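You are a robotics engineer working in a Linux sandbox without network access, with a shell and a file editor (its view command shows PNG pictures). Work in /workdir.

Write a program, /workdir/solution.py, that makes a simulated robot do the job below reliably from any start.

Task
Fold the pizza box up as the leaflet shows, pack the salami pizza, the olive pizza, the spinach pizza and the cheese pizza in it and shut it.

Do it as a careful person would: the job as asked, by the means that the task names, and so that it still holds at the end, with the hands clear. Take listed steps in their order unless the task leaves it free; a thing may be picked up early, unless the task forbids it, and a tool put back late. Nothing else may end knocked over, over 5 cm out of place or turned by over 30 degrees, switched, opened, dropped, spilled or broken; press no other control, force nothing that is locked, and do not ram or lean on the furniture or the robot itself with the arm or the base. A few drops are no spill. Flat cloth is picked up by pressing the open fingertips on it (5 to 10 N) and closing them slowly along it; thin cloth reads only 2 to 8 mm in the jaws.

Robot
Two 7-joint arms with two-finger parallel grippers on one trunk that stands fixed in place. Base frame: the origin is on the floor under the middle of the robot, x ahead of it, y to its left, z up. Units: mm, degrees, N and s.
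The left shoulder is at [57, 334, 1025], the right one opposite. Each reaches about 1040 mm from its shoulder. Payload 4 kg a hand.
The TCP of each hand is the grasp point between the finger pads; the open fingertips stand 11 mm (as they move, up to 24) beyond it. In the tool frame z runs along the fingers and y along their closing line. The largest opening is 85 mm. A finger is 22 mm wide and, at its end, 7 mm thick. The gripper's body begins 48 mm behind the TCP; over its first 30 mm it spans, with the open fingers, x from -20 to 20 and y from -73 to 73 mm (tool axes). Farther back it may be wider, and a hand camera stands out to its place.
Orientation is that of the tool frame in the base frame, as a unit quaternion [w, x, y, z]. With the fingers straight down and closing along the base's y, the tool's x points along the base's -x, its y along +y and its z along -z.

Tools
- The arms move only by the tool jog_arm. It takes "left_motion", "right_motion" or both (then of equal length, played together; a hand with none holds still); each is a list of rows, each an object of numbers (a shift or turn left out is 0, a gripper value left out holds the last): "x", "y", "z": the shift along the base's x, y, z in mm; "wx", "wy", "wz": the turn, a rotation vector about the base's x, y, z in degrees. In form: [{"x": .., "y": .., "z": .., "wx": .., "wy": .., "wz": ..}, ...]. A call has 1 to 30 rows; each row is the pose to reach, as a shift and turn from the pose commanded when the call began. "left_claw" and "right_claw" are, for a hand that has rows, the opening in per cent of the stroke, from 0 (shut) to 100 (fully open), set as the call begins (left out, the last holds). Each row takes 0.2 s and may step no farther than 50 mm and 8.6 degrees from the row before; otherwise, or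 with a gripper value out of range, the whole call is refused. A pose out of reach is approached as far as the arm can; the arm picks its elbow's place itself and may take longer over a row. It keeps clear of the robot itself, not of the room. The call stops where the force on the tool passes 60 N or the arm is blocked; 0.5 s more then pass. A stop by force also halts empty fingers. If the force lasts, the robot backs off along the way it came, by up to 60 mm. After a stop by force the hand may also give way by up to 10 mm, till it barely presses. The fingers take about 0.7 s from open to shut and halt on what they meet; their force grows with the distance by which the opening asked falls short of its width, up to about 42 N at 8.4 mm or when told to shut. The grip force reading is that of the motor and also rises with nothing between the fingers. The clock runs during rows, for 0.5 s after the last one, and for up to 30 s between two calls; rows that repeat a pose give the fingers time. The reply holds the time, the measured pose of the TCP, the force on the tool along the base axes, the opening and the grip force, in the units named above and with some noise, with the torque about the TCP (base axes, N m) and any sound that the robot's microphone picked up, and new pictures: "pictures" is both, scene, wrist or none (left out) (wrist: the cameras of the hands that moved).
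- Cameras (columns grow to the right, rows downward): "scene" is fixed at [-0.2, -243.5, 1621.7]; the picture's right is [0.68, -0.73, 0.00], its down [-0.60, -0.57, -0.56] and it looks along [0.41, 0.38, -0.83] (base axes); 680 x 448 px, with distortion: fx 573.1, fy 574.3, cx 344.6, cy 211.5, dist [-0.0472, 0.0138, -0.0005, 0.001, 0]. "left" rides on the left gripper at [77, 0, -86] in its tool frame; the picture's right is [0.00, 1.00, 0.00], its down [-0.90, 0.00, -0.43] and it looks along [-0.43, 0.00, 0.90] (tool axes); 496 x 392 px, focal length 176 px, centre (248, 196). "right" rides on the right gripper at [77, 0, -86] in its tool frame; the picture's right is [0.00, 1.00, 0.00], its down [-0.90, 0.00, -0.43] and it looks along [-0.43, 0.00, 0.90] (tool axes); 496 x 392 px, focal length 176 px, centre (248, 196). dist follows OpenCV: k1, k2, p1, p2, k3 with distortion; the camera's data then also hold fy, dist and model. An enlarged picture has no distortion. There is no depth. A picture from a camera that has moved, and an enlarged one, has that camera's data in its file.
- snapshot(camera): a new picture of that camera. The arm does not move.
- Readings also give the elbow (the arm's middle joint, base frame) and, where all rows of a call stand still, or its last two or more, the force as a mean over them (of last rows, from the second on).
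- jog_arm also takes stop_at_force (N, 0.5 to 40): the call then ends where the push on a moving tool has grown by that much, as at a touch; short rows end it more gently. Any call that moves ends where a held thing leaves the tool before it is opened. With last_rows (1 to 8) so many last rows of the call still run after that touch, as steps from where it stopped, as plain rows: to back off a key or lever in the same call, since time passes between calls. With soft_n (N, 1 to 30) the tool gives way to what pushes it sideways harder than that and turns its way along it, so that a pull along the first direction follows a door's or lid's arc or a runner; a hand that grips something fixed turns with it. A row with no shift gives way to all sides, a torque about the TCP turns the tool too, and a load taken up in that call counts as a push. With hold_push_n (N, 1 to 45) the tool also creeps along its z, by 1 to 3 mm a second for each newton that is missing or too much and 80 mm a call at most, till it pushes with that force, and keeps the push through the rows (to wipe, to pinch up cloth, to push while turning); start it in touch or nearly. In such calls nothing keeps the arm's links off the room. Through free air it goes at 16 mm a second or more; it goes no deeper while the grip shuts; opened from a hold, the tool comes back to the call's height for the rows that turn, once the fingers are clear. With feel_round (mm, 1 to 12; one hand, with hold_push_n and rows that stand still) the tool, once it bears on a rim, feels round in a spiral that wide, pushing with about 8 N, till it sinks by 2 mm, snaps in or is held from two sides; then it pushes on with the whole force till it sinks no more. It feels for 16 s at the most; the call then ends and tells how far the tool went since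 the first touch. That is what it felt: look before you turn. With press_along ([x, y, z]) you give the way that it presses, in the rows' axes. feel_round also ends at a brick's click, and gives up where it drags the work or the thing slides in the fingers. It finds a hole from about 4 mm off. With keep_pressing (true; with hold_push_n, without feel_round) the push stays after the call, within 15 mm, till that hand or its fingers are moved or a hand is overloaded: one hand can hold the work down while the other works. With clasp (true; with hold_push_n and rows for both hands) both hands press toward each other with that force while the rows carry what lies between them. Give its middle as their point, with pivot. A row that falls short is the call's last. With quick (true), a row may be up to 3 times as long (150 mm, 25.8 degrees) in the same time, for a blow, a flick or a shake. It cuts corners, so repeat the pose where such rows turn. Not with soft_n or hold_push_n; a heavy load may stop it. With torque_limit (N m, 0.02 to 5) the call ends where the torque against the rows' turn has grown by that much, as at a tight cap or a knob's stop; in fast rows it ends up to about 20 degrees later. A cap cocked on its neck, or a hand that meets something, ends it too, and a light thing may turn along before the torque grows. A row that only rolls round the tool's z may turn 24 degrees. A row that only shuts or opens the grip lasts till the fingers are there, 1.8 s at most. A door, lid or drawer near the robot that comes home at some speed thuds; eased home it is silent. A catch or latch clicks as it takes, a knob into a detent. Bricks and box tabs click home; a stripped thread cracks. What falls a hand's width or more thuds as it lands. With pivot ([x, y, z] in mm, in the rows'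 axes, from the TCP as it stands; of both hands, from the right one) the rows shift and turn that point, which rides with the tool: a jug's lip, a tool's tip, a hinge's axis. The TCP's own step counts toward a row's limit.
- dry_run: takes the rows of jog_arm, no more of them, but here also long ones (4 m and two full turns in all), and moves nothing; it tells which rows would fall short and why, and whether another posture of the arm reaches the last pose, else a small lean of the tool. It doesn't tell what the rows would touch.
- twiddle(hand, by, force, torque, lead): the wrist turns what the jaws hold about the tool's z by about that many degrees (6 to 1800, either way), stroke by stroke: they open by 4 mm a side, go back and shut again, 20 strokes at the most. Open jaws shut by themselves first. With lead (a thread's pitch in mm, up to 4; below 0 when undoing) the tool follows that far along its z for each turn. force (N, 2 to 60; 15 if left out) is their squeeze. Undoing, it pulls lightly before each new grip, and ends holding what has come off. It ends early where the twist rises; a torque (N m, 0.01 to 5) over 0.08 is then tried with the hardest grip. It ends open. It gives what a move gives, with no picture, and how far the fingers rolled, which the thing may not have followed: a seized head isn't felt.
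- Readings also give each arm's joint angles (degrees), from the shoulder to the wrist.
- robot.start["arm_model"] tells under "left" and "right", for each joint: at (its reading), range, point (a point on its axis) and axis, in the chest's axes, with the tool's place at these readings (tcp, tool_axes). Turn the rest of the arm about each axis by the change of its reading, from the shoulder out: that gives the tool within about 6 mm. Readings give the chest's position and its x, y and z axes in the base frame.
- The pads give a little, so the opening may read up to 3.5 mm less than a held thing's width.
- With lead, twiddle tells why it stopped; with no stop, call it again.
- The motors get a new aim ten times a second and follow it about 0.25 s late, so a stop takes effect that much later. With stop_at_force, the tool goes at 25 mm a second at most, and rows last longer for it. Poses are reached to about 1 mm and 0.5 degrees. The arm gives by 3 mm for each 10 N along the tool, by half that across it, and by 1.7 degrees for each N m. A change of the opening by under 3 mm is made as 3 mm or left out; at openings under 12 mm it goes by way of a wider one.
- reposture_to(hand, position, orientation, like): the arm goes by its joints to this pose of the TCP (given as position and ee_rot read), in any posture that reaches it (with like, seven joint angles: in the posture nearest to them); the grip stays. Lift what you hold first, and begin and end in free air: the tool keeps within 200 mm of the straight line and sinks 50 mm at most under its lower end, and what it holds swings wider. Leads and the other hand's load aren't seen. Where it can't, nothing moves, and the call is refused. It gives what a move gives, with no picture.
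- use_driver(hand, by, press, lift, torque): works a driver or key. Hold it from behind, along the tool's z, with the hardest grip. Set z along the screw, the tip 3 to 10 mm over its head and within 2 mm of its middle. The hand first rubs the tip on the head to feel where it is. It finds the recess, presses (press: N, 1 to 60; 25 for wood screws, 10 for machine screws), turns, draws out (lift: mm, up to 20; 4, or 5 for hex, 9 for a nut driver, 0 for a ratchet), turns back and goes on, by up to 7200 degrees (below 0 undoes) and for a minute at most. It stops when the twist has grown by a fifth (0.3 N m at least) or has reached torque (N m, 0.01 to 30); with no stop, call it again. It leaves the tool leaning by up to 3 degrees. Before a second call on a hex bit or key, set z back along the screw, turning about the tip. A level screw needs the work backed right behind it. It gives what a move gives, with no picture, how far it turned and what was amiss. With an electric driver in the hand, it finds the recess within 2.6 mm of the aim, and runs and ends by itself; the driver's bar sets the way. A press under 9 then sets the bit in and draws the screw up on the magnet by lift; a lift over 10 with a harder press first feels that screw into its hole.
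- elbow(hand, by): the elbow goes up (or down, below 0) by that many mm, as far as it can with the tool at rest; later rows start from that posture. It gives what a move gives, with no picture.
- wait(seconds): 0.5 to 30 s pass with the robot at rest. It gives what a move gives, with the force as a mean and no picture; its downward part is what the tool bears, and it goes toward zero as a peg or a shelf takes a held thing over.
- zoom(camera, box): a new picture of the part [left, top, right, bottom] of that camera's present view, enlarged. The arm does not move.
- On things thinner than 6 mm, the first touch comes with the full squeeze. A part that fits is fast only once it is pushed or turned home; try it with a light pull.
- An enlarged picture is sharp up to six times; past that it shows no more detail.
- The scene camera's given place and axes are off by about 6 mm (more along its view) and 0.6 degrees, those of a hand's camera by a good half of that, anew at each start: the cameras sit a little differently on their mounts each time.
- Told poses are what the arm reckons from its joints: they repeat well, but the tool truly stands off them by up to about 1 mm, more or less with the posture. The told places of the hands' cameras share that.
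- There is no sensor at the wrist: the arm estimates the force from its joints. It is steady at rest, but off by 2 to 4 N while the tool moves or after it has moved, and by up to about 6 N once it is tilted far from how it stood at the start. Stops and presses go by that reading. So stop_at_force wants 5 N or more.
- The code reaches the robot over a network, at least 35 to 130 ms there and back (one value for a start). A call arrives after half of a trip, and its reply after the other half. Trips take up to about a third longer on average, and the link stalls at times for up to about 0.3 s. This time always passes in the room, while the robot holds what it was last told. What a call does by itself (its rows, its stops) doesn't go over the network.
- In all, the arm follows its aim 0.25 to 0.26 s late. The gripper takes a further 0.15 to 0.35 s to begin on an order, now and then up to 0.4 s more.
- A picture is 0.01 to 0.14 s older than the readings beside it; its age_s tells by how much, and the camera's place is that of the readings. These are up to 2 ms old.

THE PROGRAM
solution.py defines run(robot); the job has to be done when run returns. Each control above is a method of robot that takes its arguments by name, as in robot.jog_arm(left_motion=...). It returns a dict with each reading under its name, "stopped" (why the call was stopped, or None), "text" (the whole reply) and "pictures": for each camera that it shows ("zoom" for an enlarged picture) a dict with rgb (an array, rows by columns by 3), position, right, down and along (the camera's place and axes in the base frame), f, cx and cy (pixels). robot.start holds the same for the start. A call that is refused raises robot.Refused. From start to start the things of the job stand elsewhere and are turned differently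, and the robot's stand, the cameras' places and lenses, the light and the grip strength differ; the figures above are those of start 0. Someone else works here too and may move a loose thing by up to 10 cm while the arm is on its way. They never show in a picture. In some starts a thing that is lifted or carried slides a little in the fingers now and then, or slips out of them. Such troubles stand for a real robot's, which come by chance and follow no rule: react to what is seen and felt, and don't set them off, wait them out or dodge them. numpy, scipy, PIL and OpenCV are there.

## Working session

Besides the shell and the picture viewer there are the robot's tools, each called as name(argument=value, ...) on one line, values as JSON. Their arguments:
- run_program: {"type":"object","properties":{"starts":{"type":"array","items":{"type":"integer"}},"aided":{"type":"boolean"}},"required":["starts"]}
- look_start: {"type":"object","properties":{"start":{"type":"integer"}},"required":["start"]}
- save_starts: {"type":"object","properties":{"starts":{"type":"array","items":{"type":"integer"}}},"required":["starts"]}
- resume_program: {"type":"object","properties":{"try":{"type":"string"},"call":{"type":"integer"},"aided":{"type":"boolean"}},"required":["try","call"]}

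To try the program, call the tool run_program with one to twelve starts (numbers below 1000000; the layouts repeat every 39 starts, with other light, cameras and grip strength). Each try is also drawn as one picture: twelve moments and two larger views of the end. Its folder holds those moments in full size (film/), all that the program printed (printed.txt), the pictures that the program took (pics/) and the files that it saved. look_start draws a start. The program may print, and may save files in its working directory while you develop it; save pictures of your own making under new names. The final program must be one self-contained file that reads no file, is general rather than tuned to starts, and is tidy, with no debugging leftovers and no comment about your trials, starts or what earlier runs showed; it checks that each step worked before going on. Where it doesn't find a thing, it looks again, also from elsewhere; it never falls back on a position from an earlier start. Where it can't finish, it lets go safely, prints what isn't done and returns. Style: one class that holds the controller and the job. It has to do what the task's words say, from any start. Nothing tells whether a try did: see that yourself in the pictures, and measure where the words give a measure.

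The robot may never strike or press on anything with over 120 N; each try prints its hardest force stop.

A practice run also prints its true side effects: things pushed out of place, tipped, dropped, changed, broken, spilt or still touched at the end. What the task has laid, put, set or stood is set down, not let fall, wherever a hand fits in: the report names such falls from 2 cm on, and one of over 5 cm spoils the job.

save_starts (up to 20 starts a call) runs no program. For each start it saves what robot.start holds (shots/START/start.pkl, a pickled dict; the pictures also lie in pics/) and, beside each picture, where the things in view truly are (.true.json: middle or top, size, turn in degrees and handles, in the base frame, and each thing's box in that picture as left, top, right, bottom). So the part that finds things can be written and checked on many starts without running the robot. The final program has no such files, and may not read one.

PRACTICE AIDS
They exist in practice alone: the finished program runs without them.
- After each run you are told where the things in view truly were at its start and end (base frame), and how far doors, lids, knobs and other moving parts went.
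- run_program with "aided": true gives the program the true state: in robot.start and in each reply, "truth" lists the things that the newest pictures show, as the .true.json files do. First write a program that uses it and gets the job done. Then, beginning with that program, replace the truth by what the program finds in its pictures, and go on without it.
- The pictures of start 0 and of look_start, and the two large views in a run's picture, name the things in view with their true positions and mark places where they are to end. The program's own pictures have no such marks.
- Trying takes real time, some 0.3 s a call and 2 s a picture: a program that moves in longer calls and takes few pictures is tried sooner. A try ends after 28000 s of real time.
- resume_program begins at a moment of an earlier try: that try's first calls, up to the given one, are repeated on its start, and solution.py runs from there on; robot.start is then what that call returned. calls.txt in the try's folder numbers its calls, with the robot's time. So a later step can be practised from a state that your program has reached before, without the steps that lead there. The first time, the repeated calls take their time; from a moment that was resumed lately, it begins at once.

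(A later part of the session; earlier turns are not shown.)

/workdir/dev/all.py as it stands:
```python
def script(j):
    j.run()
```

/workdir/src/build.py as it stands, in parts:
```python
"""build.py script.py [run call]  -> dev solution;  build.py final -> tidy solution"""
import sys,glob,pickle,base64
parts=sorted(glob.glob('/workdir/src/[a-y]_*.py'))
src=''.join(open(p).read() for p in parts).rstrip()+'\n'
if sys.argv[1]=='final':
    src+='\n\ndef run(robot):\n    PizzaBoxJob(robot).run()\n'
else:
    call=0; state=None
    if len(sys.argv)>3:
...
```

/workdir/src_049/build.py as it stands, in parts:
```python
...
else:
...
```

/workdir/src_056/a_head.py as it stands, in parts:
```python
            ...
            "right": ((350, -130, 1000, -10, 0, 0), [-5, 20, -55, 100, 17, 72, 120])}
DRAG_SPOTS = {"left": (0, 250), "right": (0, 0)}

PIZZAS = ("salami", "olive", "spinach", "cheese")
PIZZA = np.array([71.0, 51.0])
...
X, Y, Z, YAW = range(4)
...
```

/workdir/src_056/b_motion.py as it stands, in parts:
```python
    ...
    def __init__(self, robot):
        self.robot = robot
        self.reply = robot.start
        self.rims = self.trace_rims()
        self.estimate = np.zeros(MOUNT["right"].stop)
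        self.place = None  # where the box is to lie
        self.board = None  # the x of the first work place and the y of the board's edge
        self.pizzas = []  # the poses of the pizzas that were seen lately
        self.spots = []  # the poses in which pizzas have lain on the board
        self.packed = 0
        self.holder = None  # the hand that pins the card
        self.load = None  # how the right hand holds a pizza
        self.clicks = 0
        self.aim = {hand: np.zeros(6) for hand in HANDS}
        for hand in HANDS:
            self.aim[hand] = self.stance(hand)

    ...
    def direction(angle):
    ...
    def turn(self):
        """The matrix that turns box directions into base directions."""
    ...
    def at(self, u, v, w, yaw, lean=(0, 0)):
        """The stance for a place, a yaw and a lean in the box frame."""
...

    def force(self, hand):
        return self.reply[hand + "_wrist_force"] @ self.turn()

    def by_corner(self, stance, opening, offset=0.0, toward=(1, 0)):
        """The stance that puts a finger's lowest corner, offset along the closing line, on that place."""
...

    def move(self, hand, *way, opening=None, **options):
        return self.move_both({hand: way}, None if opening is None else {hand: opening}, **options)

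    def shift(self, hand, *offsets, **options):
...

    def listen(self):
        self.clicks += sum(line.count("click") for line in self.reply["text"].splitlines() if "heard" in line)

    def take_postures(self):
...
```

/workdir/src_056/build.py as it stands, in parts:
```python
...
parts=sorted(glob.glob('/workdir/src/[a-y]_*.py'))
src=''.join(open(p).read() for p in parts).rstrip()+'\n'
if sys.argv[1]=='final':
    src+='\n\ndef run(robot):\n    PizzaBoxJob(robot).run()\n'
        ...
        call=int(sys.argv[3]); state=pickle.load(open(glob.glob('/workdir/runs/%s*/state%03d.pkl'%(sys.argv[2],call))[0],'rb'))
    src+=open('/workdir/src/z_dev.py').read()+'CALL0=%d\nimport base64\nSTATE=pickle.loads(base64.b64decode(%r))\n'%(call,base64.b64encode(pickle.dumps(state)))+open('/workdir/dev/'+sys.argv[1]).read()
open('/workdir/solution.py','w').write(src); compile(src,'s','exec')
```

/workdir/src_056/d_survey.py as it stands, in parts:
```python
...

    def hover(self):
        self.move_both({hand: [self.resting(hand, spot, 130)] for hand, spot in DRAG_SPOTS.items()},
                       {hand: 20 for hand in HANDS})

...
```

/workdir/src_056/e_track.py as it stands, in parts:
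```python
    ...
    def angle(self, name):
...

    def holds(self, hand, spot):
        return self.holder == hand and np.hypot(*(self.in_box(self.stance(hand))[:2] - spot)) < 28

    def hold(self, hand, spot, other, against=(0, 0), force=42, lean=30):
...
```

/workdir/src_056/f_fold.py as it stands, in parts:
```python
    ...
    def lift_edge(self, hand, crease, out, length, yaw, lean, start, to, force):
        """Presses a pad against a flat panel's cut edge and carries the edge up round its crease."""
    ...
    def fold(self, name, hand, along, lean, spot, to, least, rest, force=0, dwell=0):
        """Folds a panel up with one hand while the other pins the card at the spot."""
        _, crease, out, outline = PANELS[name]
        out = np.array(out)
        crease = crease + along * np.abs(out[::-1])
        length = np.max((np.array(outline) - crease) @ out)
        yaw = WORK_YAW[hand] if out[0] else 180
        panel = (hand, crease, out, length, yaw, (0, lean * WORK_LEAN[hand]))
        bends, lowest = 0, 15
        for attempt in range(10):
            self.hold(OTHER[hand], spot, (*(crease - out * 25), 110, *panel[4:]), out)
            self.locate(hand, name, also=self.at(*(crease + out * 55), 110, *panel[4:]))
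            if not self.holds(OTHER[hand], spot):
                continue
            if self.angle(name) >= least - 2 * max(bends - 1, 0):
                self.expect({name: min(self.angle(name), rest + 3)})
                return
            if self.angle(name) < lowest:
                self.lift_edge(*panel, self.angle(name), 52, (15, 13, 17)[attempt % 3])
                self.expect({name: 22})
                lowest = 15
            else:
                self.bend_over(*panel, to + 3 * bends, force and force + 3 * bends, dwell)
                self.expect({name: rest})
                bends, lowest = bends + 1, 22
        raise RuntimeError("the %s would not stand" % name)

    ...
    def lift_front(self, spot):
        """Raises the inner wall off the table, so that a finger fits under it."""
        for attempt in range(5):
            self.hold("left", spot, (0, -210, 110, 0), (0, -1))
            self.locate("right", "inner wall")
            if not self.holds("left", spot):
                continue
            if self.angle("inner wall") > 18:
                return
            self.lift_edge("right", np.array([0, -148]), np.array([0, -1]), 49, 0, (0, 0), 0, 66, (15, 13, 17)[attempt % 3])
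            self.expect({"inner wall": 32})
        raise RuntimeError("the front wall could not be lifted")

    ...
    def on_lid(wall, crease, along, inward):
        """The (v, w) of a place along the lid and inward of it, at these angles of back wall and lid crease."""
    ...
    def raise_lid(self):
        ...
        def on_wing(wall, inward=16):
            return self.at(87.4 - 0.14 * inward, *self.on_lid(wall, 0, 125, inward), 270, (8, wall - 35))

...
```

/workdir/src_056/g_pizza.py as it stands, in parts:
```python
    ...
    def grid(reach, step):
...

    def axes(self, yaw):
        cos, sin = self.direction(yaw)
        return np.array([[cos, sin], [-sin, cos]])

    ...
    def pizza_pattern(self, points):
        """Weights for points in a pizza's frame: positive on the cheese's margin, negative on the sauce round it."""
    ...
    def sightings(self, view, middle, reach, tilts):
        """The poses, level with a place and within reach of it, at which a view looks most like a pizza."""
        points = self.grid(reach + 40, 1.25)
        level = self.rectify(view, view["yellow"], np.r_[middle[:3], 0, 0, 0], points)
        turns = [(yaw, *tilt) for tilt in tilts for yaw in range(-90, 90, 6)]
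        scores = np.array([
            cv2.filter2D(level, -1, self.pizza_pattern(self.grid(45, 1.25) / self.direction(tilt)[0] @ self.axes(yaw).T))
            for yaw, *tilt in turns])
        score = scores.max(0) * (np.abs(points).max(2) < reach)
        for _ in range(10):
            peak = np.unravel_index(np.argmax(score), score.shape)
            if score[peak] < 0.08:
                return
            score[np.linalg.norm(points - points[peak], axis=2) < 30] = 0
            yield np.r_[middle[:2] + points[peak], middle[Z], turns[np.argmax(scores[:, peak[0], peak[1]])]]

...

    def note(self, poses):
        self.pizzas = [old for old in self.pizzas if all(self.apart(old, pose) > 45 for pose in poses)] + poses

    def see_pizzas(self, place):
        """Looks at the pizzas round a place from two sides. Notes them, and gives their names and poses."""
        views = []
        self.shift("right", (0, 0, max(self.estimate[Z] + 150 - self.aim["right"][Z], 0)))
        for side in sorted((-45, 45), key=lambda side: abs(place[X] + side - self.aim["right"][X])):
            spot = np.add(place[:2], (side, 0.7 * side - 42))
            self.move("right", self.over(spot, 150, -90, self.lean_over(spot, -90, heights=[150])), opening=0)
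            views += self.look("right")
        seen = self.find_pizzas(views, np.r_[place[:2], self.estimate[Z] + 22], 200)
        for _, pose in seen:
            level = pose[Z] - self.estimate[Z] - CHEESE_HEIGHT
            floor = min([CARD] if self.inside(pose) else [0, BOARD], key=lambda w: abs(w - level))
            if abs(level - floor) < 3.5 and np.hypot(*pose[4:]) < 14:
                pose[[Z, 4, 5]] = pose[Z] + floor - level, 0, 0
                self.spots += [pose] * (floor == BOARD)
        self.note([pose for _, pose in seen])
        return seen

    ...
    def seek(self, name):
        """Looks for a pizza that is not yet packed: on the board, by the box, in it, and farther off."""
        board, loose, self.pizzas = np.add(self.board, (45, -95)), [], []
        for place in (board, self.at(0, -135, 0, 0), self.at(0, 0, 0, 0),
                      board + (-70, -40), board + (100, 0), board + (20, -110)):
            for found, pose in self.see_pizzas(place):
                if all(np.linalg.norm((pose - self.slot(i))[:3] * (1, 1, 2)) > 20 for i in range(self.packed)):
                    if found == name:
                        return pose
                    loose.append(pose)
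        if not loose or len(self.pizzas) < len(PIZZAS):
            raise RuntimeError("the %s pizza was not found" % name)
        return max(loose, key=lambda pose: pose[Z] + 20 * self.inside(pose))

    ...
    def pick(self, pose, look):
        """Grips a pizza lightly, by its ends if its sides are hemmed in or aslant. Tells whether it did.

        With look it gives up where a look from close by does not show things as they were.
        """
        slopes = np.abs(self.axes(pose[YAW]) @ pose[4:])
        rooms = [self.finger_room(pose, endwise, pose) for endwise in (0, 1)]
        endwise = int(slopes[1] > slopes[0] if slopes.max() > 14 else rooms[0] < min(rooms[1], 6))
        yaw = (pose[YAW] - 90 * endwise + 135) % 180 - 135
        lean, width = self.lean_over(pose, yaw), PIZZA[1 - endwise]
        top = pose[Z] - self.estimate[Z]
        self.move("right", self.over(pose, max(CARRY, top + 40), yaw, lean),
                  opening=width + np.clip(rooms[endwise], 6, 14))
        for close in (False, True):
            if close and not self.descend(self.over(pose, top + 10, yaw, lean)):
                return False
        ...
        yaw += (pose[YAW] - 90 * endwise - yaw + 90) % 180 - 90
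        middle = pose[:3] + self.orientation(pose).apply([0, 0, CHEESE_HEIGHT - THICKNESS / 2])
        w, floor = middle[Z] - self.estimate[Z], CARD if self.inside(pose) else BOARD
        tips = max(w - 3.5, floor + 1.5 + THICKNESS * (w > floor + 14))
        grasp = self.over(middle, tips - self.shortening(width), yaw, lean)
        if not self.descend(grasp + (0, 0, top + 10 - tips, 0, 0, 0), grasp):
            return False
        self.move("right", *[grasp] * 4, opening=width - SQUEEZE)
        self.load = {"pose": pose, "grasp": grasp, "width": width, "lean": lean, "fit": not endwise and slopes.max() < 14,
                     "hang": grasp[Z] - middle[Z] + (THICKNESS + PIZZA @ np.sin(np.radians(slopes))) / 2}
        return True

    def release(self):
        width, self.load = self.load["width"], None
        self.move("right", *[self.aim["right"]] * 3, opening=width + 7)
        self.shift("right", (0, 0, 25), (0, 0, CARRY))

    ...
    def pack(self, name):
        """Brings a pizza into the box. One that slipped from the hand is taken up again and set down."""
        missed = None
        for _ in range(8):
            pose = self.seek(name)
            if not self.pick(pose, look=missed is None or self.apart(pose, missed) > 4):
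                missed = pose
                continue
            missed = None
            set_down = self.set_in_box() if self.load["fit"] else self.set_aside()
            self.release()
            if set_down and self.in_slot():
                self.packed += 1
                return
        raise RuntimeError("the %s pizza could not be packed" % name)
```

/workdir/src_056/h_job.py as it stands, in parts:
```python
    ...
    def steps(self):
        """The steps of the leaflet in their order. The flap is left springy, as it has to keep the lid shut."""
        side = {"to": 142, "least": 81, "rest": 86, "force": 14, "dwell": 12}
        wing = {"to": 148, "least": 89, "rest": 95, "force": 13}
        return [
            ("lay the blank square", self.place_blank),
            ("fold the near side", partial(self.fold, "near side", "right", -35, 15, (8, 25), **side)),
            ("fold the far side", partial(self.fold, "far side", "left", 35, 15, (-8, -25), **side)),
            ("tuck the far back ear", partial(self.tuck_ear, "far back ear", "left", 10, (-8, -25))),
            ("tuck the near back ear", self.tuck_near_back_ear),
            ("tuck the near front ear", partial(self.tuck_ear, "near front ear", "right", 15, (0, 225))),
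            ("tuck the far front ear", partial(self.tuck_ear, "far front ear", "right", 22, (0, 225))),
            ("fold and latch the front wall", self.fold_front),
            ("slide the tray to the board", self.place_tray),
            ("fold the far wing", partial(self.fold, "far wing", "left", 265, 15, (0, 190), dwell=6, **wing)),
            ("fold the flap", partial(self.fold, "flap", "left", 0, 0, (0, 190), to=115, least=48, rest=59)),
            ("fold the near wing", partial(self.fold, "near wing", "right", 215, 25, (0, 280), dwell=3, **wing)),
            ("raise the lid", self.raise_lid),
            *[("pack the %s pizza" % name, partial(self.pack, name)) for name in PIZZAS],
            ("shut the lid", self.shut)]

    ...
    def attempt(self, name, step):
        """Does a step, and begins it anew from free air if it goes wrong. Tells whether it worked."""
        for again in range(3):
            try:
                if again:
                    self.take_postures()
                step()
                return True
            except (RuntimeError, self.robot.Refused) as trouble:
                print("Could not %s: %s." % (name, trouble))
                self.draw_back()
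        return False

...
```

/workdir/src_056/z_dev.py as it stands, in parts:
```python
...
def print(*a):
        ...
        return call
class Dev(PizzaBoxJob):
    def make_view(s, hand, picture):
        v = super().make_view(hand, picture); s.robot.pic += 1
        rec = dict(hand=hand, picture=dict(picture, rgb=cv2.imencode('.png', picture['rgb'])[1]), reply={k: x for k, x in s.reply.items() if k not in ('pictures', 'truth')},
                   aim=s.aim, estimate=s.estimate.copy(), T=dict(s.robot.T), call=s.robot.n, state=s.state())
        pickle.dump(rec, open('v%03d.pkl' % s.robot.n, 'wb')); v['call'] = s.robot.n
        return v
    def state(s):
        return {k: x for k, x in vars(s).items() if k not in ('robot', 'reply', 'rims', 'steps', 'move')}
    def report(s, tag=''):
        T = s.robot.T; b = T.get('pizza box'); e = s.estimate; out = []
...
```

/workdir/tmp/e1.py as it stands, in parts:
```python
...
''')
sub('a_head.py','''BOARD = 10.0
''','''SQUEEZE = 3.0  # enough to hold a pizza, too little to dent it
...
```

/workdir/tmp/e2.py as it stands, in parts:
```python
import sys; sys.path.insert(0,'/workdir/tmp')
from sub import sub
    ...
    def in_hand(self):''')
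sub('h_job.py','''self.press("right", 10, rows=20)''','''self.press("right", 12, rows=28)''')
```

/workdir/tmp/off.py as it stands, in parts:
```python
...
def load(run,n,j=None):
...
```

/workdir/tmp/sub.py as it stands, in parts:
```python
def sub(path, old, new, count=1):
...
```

```bash
cd /workdir && cat src/c_vision.py; awk 'length>120 {print FILENAME": "FNR": "length}' src/[a-h]_*.py
```

```text
    # ---------------------------------------------------------------- seeing the box

    def make_view(self, hand, picture):
        """A picture with its camera and with each pixel judged as card, table or neither."""
        rgb = picture["rgb"].astype(np.float32) + 1
        rows, columns = np.indices(rgb.shape[:2])
        axes = np.array([picture[key] for key in ("right", "down", "along")], float)
        centre = np.array([picture["cx"], picture["cy"]]) - 0.5
        rays = np.dstack([columns - centre[0], rows - centre[1], np.full(rows.shape, picture["f"])]) @ axes
        rays = (rays / np.linalg.norm(rays, axis=2, keepdims=True)).astype(np.float32)
        free = np.ones(rows.shape, bool)
        for middle, radius in self.arm_spheres():
            way = (middle - picture["position"]).astype(np.float32)
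            if way @ way > radius ** 2:
                free &= rays @ way < np.sqrt(way @ way - radius ** 2)
        smooth = cv2.GaussianBlur(rgb, (0, 0), 0.8)
        blue = smooth[..., 2]
        pale = blue >= np.percentile(blue[free], 88)
        white = np.median(smooth[pale & free], axis=0)
        shade = smooth / white
        tint = 1 - shade[..., 2] / shade[..., 0]
        card = free & (tint > 0.24) & (tint < 0.7) & (shade[..., 0] > 0.25)
        table = free & (tint < 0.2) & (tint > -0.15) & (shade[..., 0] > 0.4)
        red, green, blue = np.moveaxis(rgb / white, 2, 0)
        return {"hand": hand, "position": np.array(picture["position"], float), "axes": axes,
                "f": picture["f"], "centre": centre, "colour": rgb / white, "free": free,
                "kind": card.astype(np.float32) - table, "brown": red - blue,
                "yellow": np.sqrt(np.clip(green - blue, 0.02, None)) * np.clip(2.5 * green / red - 0.6, 0.2, 1.3)}

    @staticmethod
    def project(view, points, estimate):
        """Pixels and depths of points in the base frame."""
        mount = estimate[MOUNT[view["hand"]]]
        seen = (points - view["position"]) @ view["axes"].T - mount[:3]
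        seen = seen + np.cross(np.radians(mount[3:]), seen)
        depth = seen[..., 2]
        return seen[..., :2] / np.maximum(depth, 1)[..., None] * view["f"] + view["centre"], depth

    @staticmethod
    def sample(image, pixels):
        """The image at a two-dimensional array of pixels; zero outside of it."""
        return cv2.remap(image, pixels.astype(np.float32), None, cv2.INTER_LINEAR)

    @staticmethod
    def placements(estimate):
        """For each panel the matrix that takes its place in the flat blank to the base frame."""
        cos, sin = np.cos(np.radians(estimate)), np.sin(np.radians(estimate))
        placed = {None: np.array([[cos[YAW], -sin[YAW], 0, estimate[X]], [sin[YAW], cos[YAW], 0, estimate[Y]],
                                  [0, 0, 1, estimate[Z]], [0, 0, 0, 1]])}
        for name, (parent, crease, (du, dv), _) in PANELS.items():
            spin = np.array([[0, 0, -du], [0, 0, -dv], [du, dv, 0]])
            fold = np.eye(4)
            fold[:3, :3] += sin[FOLD[name]] * spin + (1 - cos[FOLD[name]]) * spin @ spin
            fold[:3, 3] = (np.eye(3) - fold[:3, :3]) @ (*crease, CARD / 2)
            placed[name] = placed[parent] @ fold
        return np.array([placed[name] for name in PANELS])[:, :3]

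    @staticmethod
    def trace_rims():
        """Points along both faces' edges of all panels: panel numbers, places and directions."""
        found = []
        for number, (*_, outline) in enumerate(PANELS.values()):
            for start, end in zip(np.array(outline, float), np.roll(outline, -1, axis=0)):
                length = np.linalg.norm(end - start)
                for share in np.linspace(0, 1, int(length / 4) + 2)[:-1]:
                    for w in (0, CARD):
                        found.append([number, *(start + share * (end - start)), w, 1,
                                      *(end - start) / length, 0, 0, share > 0])
        found = np.array(found)
        return {"panel": found[:, 0].astype(int), "place": found[:, 1:5], "along": found[:, 5:9],
                "straight": found[:, 9] > 0}

    def rim_points(self, estimate, chosen=slice(None), step=0.0):
        """The chosen rim points in the base frame, moved by step along their edges."""
        places = self.rims["place"][chosen] + step * self.rims["along"][chosen]
        return np.einsum("nij,nj->ni", self.placements(estimate)[self.rims["panel"][chosen]], places)

    def draw(self, view, estimate, scale=1):
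        """The silhouette that the box would have in a view."""
        pixels, depth = self.project(view, self.rim_points(estimate), estimate)
        mask = np.zeros(np.multiply(view["kind"].shape, scale), np.uint8)
        fine = np.round(((pixels + 0.5) * scale - 0.5) * 16).astype(np.int32)
        for number in range(len(PANELS)):
            corners = fine[(self.rims["panel"] == number) & (depth > 25)]
            if len(corners) > 2:
                cv2.fillConvexPoly(mask, cv2.convexHull(corners), 1, shift=4)
        return mask

    def contour(self, view, estimate):
        """The rim points on that silhouette: their numbers, pixels and outward normals."""
        pixels, depth = self.project(view, self.rim_points(estimate), estimate)
        along = self.project(view, self.rim_points(estimate, step=0.5), estimate)[0] - pixels
        normals = along[:, ::-1] * MIRROR / (np.linalg.norm(along, axis=1, keepdims=True) + 1e-9)
        ahead = pixels[:, None] + normals[:, None] * np.array([-5, -3, -0.6, 0.6, 3, 5])[:, None]
        covered = self.sample(self.draw(view, estimate, 4), (ahead + 0.5) * 4 - 0.5) > 0
        forward = covered[:, 1:3].all(1) & ~covered[:, 3:].any(1)
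        backward = covered[:, 3:5].all(1) & ~covered[:, :3].any(1)
        inside = ((pixels > 6) & (pixels < np.array(view["kind"].shape[::-1]) - 7)).all(1)
        chosen = np.flatnonzero((forward | backward) & inside & (depth > 40) & self.rims["straight"])
        if len(chosen):
            chosen = chosen[self.sample(view["free"].astype(np.uint8), ahead[chosen]).all(1)]
        return chosen, pixels[chosen], normals[chosen] * np.where(forward[chosen], 1, -1)[:, None]

    def find_edges(self, view, estimate, reach):
        """Where card turns into table within reach pixels of the silhouette."""
        chosen, pixels, normals = self.contour(view, estimate)
        if len(chosen) == 0:
            return chosen, pixels, normals, 0
        offsets = np.arange(-reach - 2.5, reach + 2.6, 0.5)
        line = pixels[:, None] + normals[:, None] * offsets[:, None]
        sideways = (normals[:, ::-1] * MIRROR)[:, None]
        brown = sum(self.sample(view["brown"], line + k * sideways) for k in (-1, 0, 1))
        kind = self.sample(view["kind"], line)
        drop = brown[:, 3:-7] - brown[:, 7:-3]
        clean = (kind[:, :-10] > 0.5) & (kind[:, 10:] < -0.5)
        best = np.argmax(np.where(clean, drop, 0), axis=1)
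        rows = np.arange(len(best))
        found = clean[rows, best] & (best > 0) & (best < drop.shape[1] - 1)
        before, peak, after = (drop[rows, np.clip(best + k, 0, drop.shape[1] - 1)] for k in (-1, 0, 1))
        found &= (peak >= before) & (peak >= after) & (peak > 0.1)
        shift = offsets[best + 5] + 0.25 * (after - before) / np.maximum(2 * peak - before - after, 1e-6)
        edges = pixels + normals * shift[:, None]
        return chosen[found], edges[found], normals[found], len(chosen)

    def fit(self, views, estimate, spread, reaches=(9, 5, 3, 3)):
        """Fits the entries that have a spread to the edges in the views.

        Gives the new estimate, its standard errors and the share of the silhouette that was met.
        """
        free = np.flatnonzero(spread)
        prior, estimate = estimate, estimate.copy()
        for reach in reaches:
            edges = [self.find_edges(view, estimate, reach) for view in views]

            def misses(trial):
                return np.concatenate([
                    ((self.project(view, self.rim_points(trial, chosen), trial)[0] - pixels) * normals).sum(1)
                    for view, (chosen, pixels, normals, _) in zip(views, edges)])

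            miss = misses(estimate)
            slopes = np.array([(misses(estimate + 0.01 * unit) - miss) * 100
                               for unit in np.eye(len(estimate))[free]]).T
            change = np.zeros(len(free))
            for scale in np.geomspace(reach, max(reach / 6, 0.5), 5):
                weighted = slopes.T / (1 + ((miss + slopes @ change) / scale) ** 2) ** 2
                information = weighted @ slopes + np.diag(spread[free] ** -2)
                change = -np.linalg.solve(information, weighted @ miss + (estimate - prior)[free] / spread[free] ** 2)
            estimate[free] += change
        errors = np.zeros(len(estimate))
        errors[free] = np.sqrt(np.diag(np.linalg.inv(information)))
        met = np.sum(np.abs(misses(estimate)) < 1.2)
        return estimate, errors, met / max(sum(edge[3] for edge in edges), 60)

    def search(self, views, estimate, span, turn):
        """The likeliest poses of the box within span and turn of the estimate, from its colour."""
        steps = np.arange(-span, span + 1, 10.0)
        shifts = np.stack(np.meshgrid(steps, steps, [0.0]), -1).reshape(-1, 3)
        middle = estimate[:3]
        poses, scores = [], []
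        for yaw in np.arange(-turn, turn + 1, 3.0):
            turned = estimate.copy()
            turned[YAW] += yaw
            score = 0
            for view in views:
                points, signs = self.probes(view, turned)
                pixels = self.project(view, shifts[:, None] + points, estimate)[0]
                score = score + self.sample(view["kind"], pixels) @ signs
            for best in np.argsort(-score)[:1]:
                poses.append(np.r_[middle + shifts[best], turned[YAW:]])
                scores.append(score[best])
        return [poses[i] for i in np.argsort(scores)[::-1][:3]]

    def probes(self, view, estimate):
        """Points that should show card (sign 1) or table (sign -1) along the box's outline."""
        points = self.rim_points(estimate)[::6]
        along = self.rim_points(estimate, step=1.0)[::6] - points
        across = np.cross(along, points - view["position"])
        flat = np.abs(across[:, 2]) < 0.9 * np.linalg.norm(across, axis=1)
        across[:, 2] *= ~flat
        across /= np.linalg.norm(across, axis=1, keepdims=True) + 1e-9
        near = points[:, None] + across[:, None] * np.array([-16, -7, 7, 16])[:, None]
        wide = dict(view, f=view["f"] / 4, centre=view["centre"])
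        covered = self.sample(self.draw(wide, estimate, 2), (self.project(wide, near, estimate)[0] + 0.5) * 2 - 0.5) > 0
        outer = (covered[:, :2].all(1) & ~covered[:, 2:].any(1)) | (covered[:, 2:].all(1) & ~covered[:, :2].any(1))
        return near[outer].reshape(-1, 3), np.where(covered[outer], 1.0, -1.0).ravel()

src/f_fold.py: 113: 124
src/g_pizza.py: 78: 121
src/g_pizza.py: 206: 122
```

```bash
cd /workdir && cat > tmp/e3.py <<'EOF'
import sys; sys.path.insert(0,'/workdir/tmp')
from sub import sub
sub('c_vision.py','''            for best in np.argsort(-score)[:1]:
                poses.append(np.r_[middle + shifts[best], turned[YAW:]])
                scores.append(score[best])
''','''            poses.append(np.r_[middle + shifts[np.argmax(score)], turned[YAW:]])
            scores.append(score.max())
''')
sub('c_vision.py','''dict(view, f=view["f"] / 4, centre=view["centre"])''','''dict(view, f=view["f"] / 4)''')
sub('f_fold.py','''            self.lift_edge("right", np.array([0, -148]), np.array([0, -1]), 49, 0, (0, 0), 0, 66, (15, 13, 17)[attempt % 3])
''','''            self.lift_edge("right", np.array([0, -148]), np.array([0, -1]), 49, 0, (0, 0),
                           start=0, to=66, force=EDGE_FORCES[attempt % 3])
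''')
sub('f_fold.py','''self.lift_edge(*panel, self.angle(name), 52, (15, 13, 17)[attempt % 3])''','''self.lift_edge(*panel, start=self.angle(name), to=52, force=EDGE_FORCES[attempt % 3])''')
sub('a_head.py','''DRAG_SPOTS = {"left": (0, 250), "right": (0, 0)}
''','''DRAG_SPOTS = {"left": (0, 250), "right": (0, 0)}
EDGE_FORCES = (15, 17, 13)  # too light a push slips off a cut edge, too hard a one rides over it
''')
sub('f_fold.py','''        """Folds a panel up with one hand while the other pins the card at the spot."""
''','''        """Folds a panel up with one hand, at a place along its crease, while the other pins the card at the spot.

        The panel is bent to an angle, and held there with a force for a time, so that it springs back to its rest.
        That is done again, harder, till it stands at the least angle.
        """
''')
sub('f_fold.py','''self.at(87.4 - 0.14 * inward, *self.on_lid(wall, 0, 125, inward), 270, (8, wall - 35))''','''self.at(87.4 - 0.105 * inward, *self.on_lid(wall, 0, 125, inward), 270, (6, wall - 35))''')
sub('h_job.py','''dwell=3, **wing''','''dwell=1.5, **wing''')
sub('h_job.py','''except (RuntimeError, self.robot.Refused) as trouble''','''except (RuntimeError, ValueError, self.robot.Refused) as trouble''')
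sub('g_pizza.py','''        scores = np.array([
            cv2.filter2D(level, -1, self.pizza_pattern(self.grid(45, 1.25) / self.direction(tilt)[0] @ self.axes(yaw).T))
            for yaw, *tilt in turns])
''','''        patterns = [self.pizza_pattern(self.grid(45, 1.25) / self.direction(tilt)[0] @ self.axes(yaw).T)
                    for yaw, *tilt in turns]
        scores = np.array([cv2.filter2D(level, -1, pattern) for pattern in patterns])
''')
sub('g_pizza.py','''        self.load = {"pose": pose, "grasp": grasp, "width": width, "lean": lean, "fit": not endwise and slopes.max() < 14,
''','''        self.load = {"pose": pose, "grasp": grasp, "width": width, "lean": lean,
                     "ready": not endwise and slopes.max() < ASLANT,
''')
sub('g_pizza.py','''self.load["fit"]''','''self.load["ready"]''')
sub('g_pizza.py','''if slopes.max() > 14 else''','''if slopes.max() > ASLANT else''')
sub('g_pizza.py','''np.hypot(*pose[4:]) < 14:''','''np.hypot(*pose[4:]) < ASLANT:''')
sub('a_head.py','''TILTS = ''','''ASLANT = 14.0  # the tilt from which a pizza is taken not to lie flat
TILTS = ''')
sub('g_pizza.py','''    def note(self, poses):
''','''    def note(self, poses):
        """Keeps fresh poses of pizzas in place of the old ones there."""
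''')
sub('g_pizza.py','''    def axes(self, yaw):
''','''    def axes(self, yaw):
        """The level directions along and across a thing that is turned by a yaw."""
''')
sub('g_pizza.py','''    def release(self):
''','''    def release(self):
        """Opens the right hand just enough, and takes it up."""
''')
sub('g_pizza.py','''        """Looks for a pizza that is not yet packed: on the board, by the box, in it, and farther off."""
''','''        """Looks for a pizza that is not yet packed: on the board, by the box, in it, and farther off.

        Where all pizzas show but none is told as that one, it takes the one that lies most in the way.
        """
''')
sub('b_motion.py','''        self.board = None  # the x of the first work place and the y of the board's edge
''','''        self.board = None  # the point of the serving board's edge that faces the blank
''')
sub('b_motion.py','''    def move(self, hand, *way, opening=None, **options):
''','''    def move(self, hand, *way, opening=None, **options):
        """Takes one hand through its stances. Tells whether a touch ended it."""
''')
sub('b_motion.py','''    def listen(self):
''','''    def listen(self):
        """Counts the clicks that the last reply reports."""
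''')
sub('b_motion.py','''    def force(self, hand):
        return self.reply[hand + "_wrist_force"] @ self.turn()

''','')
sub('z_dev.py','''class Dev(PizzaBoxJob):
''','''class Dev(PizzaBoxJob):
    def force(self, hand): return self.reply[hand + "_wrist_force"] @ self.turn()
''')
sub('d_survey.py','''    def hover(self):
''','''    def hover(self):
        """Takes both hands over the spots by which they slide the box."""
''')
sub('f_fold.py','''    def holds(self, hand, spot):
''','''    def holds(self, hand, spot):
        """Whether a hand still pins the card near a spot."""
''') if 'def holds' in open('/workdir/src/f_fold.py').read() else sub('e_track.py','''    def holds(self, hand, spot):
''','''    def holds(self, hand, spot):
        """Whether a hand still pins the card near a spot."""
''')
EOF
grep -n "self.force(" src/[a-h]_*.py; python3 tmp/e3.py && python3 src/build.py final && awk 'length>120 {print FNR": "length}' solution.py; python3 -m pyflakes solution.py 2>&1 | head; python3 - <<'EOF'
import re,ast
s=open('/workdir/solution.py').read()
t=ast.parse(s)
for n in ast.walk(t):
    if isinstance(n,ast.FunctionDef) and len(re.findall(r'\b%s\b'%n.name,s))<2: print('unused',n.name)
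for n in t.body:
    if isinstance(n,ast.Assign):
        for x in ast.walk(n.targets[0]):
            if isinstance(x,ast.Name) and len(re.findall(r'\b%s\b'%x.id,s))<2: print('unused',x.id)
print(len(s.split('\n')))
EOF
grep -n -B2 "# -------" solution.py | head -40; python3 src/build.py all.py
```

```text
python3.13: No module named pyflakes
unused __init__
1368
76-
77-class PizzaBoxJob:
78:    # ---------------------------------------------------------------- the arms
--
266-        return [self.make_view(hand, self.robot.snapshot(camera=hand)["pictures"][hand]) for hand in hands]
267-
268:    # ---------------------------------------------------------------- seeing the box
--
451-        return near[outer].reshape(-1, 3), np.where(covered[outer], 1.0, -1.0).ravel()
452-
453:    # ---------------------------------------------------------------- finding and placing the blank
--
587-        self.estimate[[X, Y, YAW]] = x, y, 0
588-        self.lift_off()
589:    # ---------------------------------------------------------------- following the box
--
681-            self.settle(hand)
682-
683:    # ---------------------------------------------------------------- folding
--
899-
900-
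901:    # ---------------------------------------------------------------- seeing the pizzas
--
1029-        return seen
1030-
1031:    # ---------------------------------------------------------------- packing
--
1217-        raise RuntimeError("the %s pizza could not be packed" % name)
1218-
1219:    # ---------------------------------------------------------------- shutting the box
--
1283-        raise RuntimeError("the lid would not stay shut")
1284-
1285:    # ---------------------------------------------------------------- the whole job
```

```bash
cd /workdir && python3 - <<'EOF'
p='/workdir/src/build.py'; s=open(p).read()
s=s.replace("src=''.join(open(p).read() for p in parts).rstrip()+'\\n'","src='\\n\\n'.join(open(p).read().strip('\\n') for p in parts).replace('class PizzaBoxJob:\\n\\n','class PizzaBoxJob:\\n    \"\"\"The two arms, what their cameras see, and the job.\"\"\"\\n\\n').rstrip()+'\\n'")
open(p,'w').write(s)
EOF
python3 src/build.py final && grep -n -B2 "# -------" solution.py | sed -n 1,24p; python3 src/build.py all.py
```

```text
78-    """The two arms, what their cameras see, and the job."""
79-
80:    # ---------------------------------------------------------------- the arms
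--
268-        return [self.make_view(hand, self.robot.snapshot(camera=hand)["pictures"][hand]) for hand in hands]
269-
270:    # ---------------------------------------------------------------- seeing the box
--
453-        return near[outer].reshape(-1, 3), np.where(covered[outer], 1.0, -1.0).ravel()
454-
455:    # ---------------------------------------------------------------- finding and placing the blank
--
590-        self.lift_off()
591-
592:    # ---------------------------------------------------------------- following the box
--
684-            self.settle(hand)
685-
686:    # ---------------------------------------------------------------- folding
--
901-        raise RuntimeError("the lid could not be raised")
902-
903:    # ---------------------------------------------------------------- seeing the pizzas
--
```

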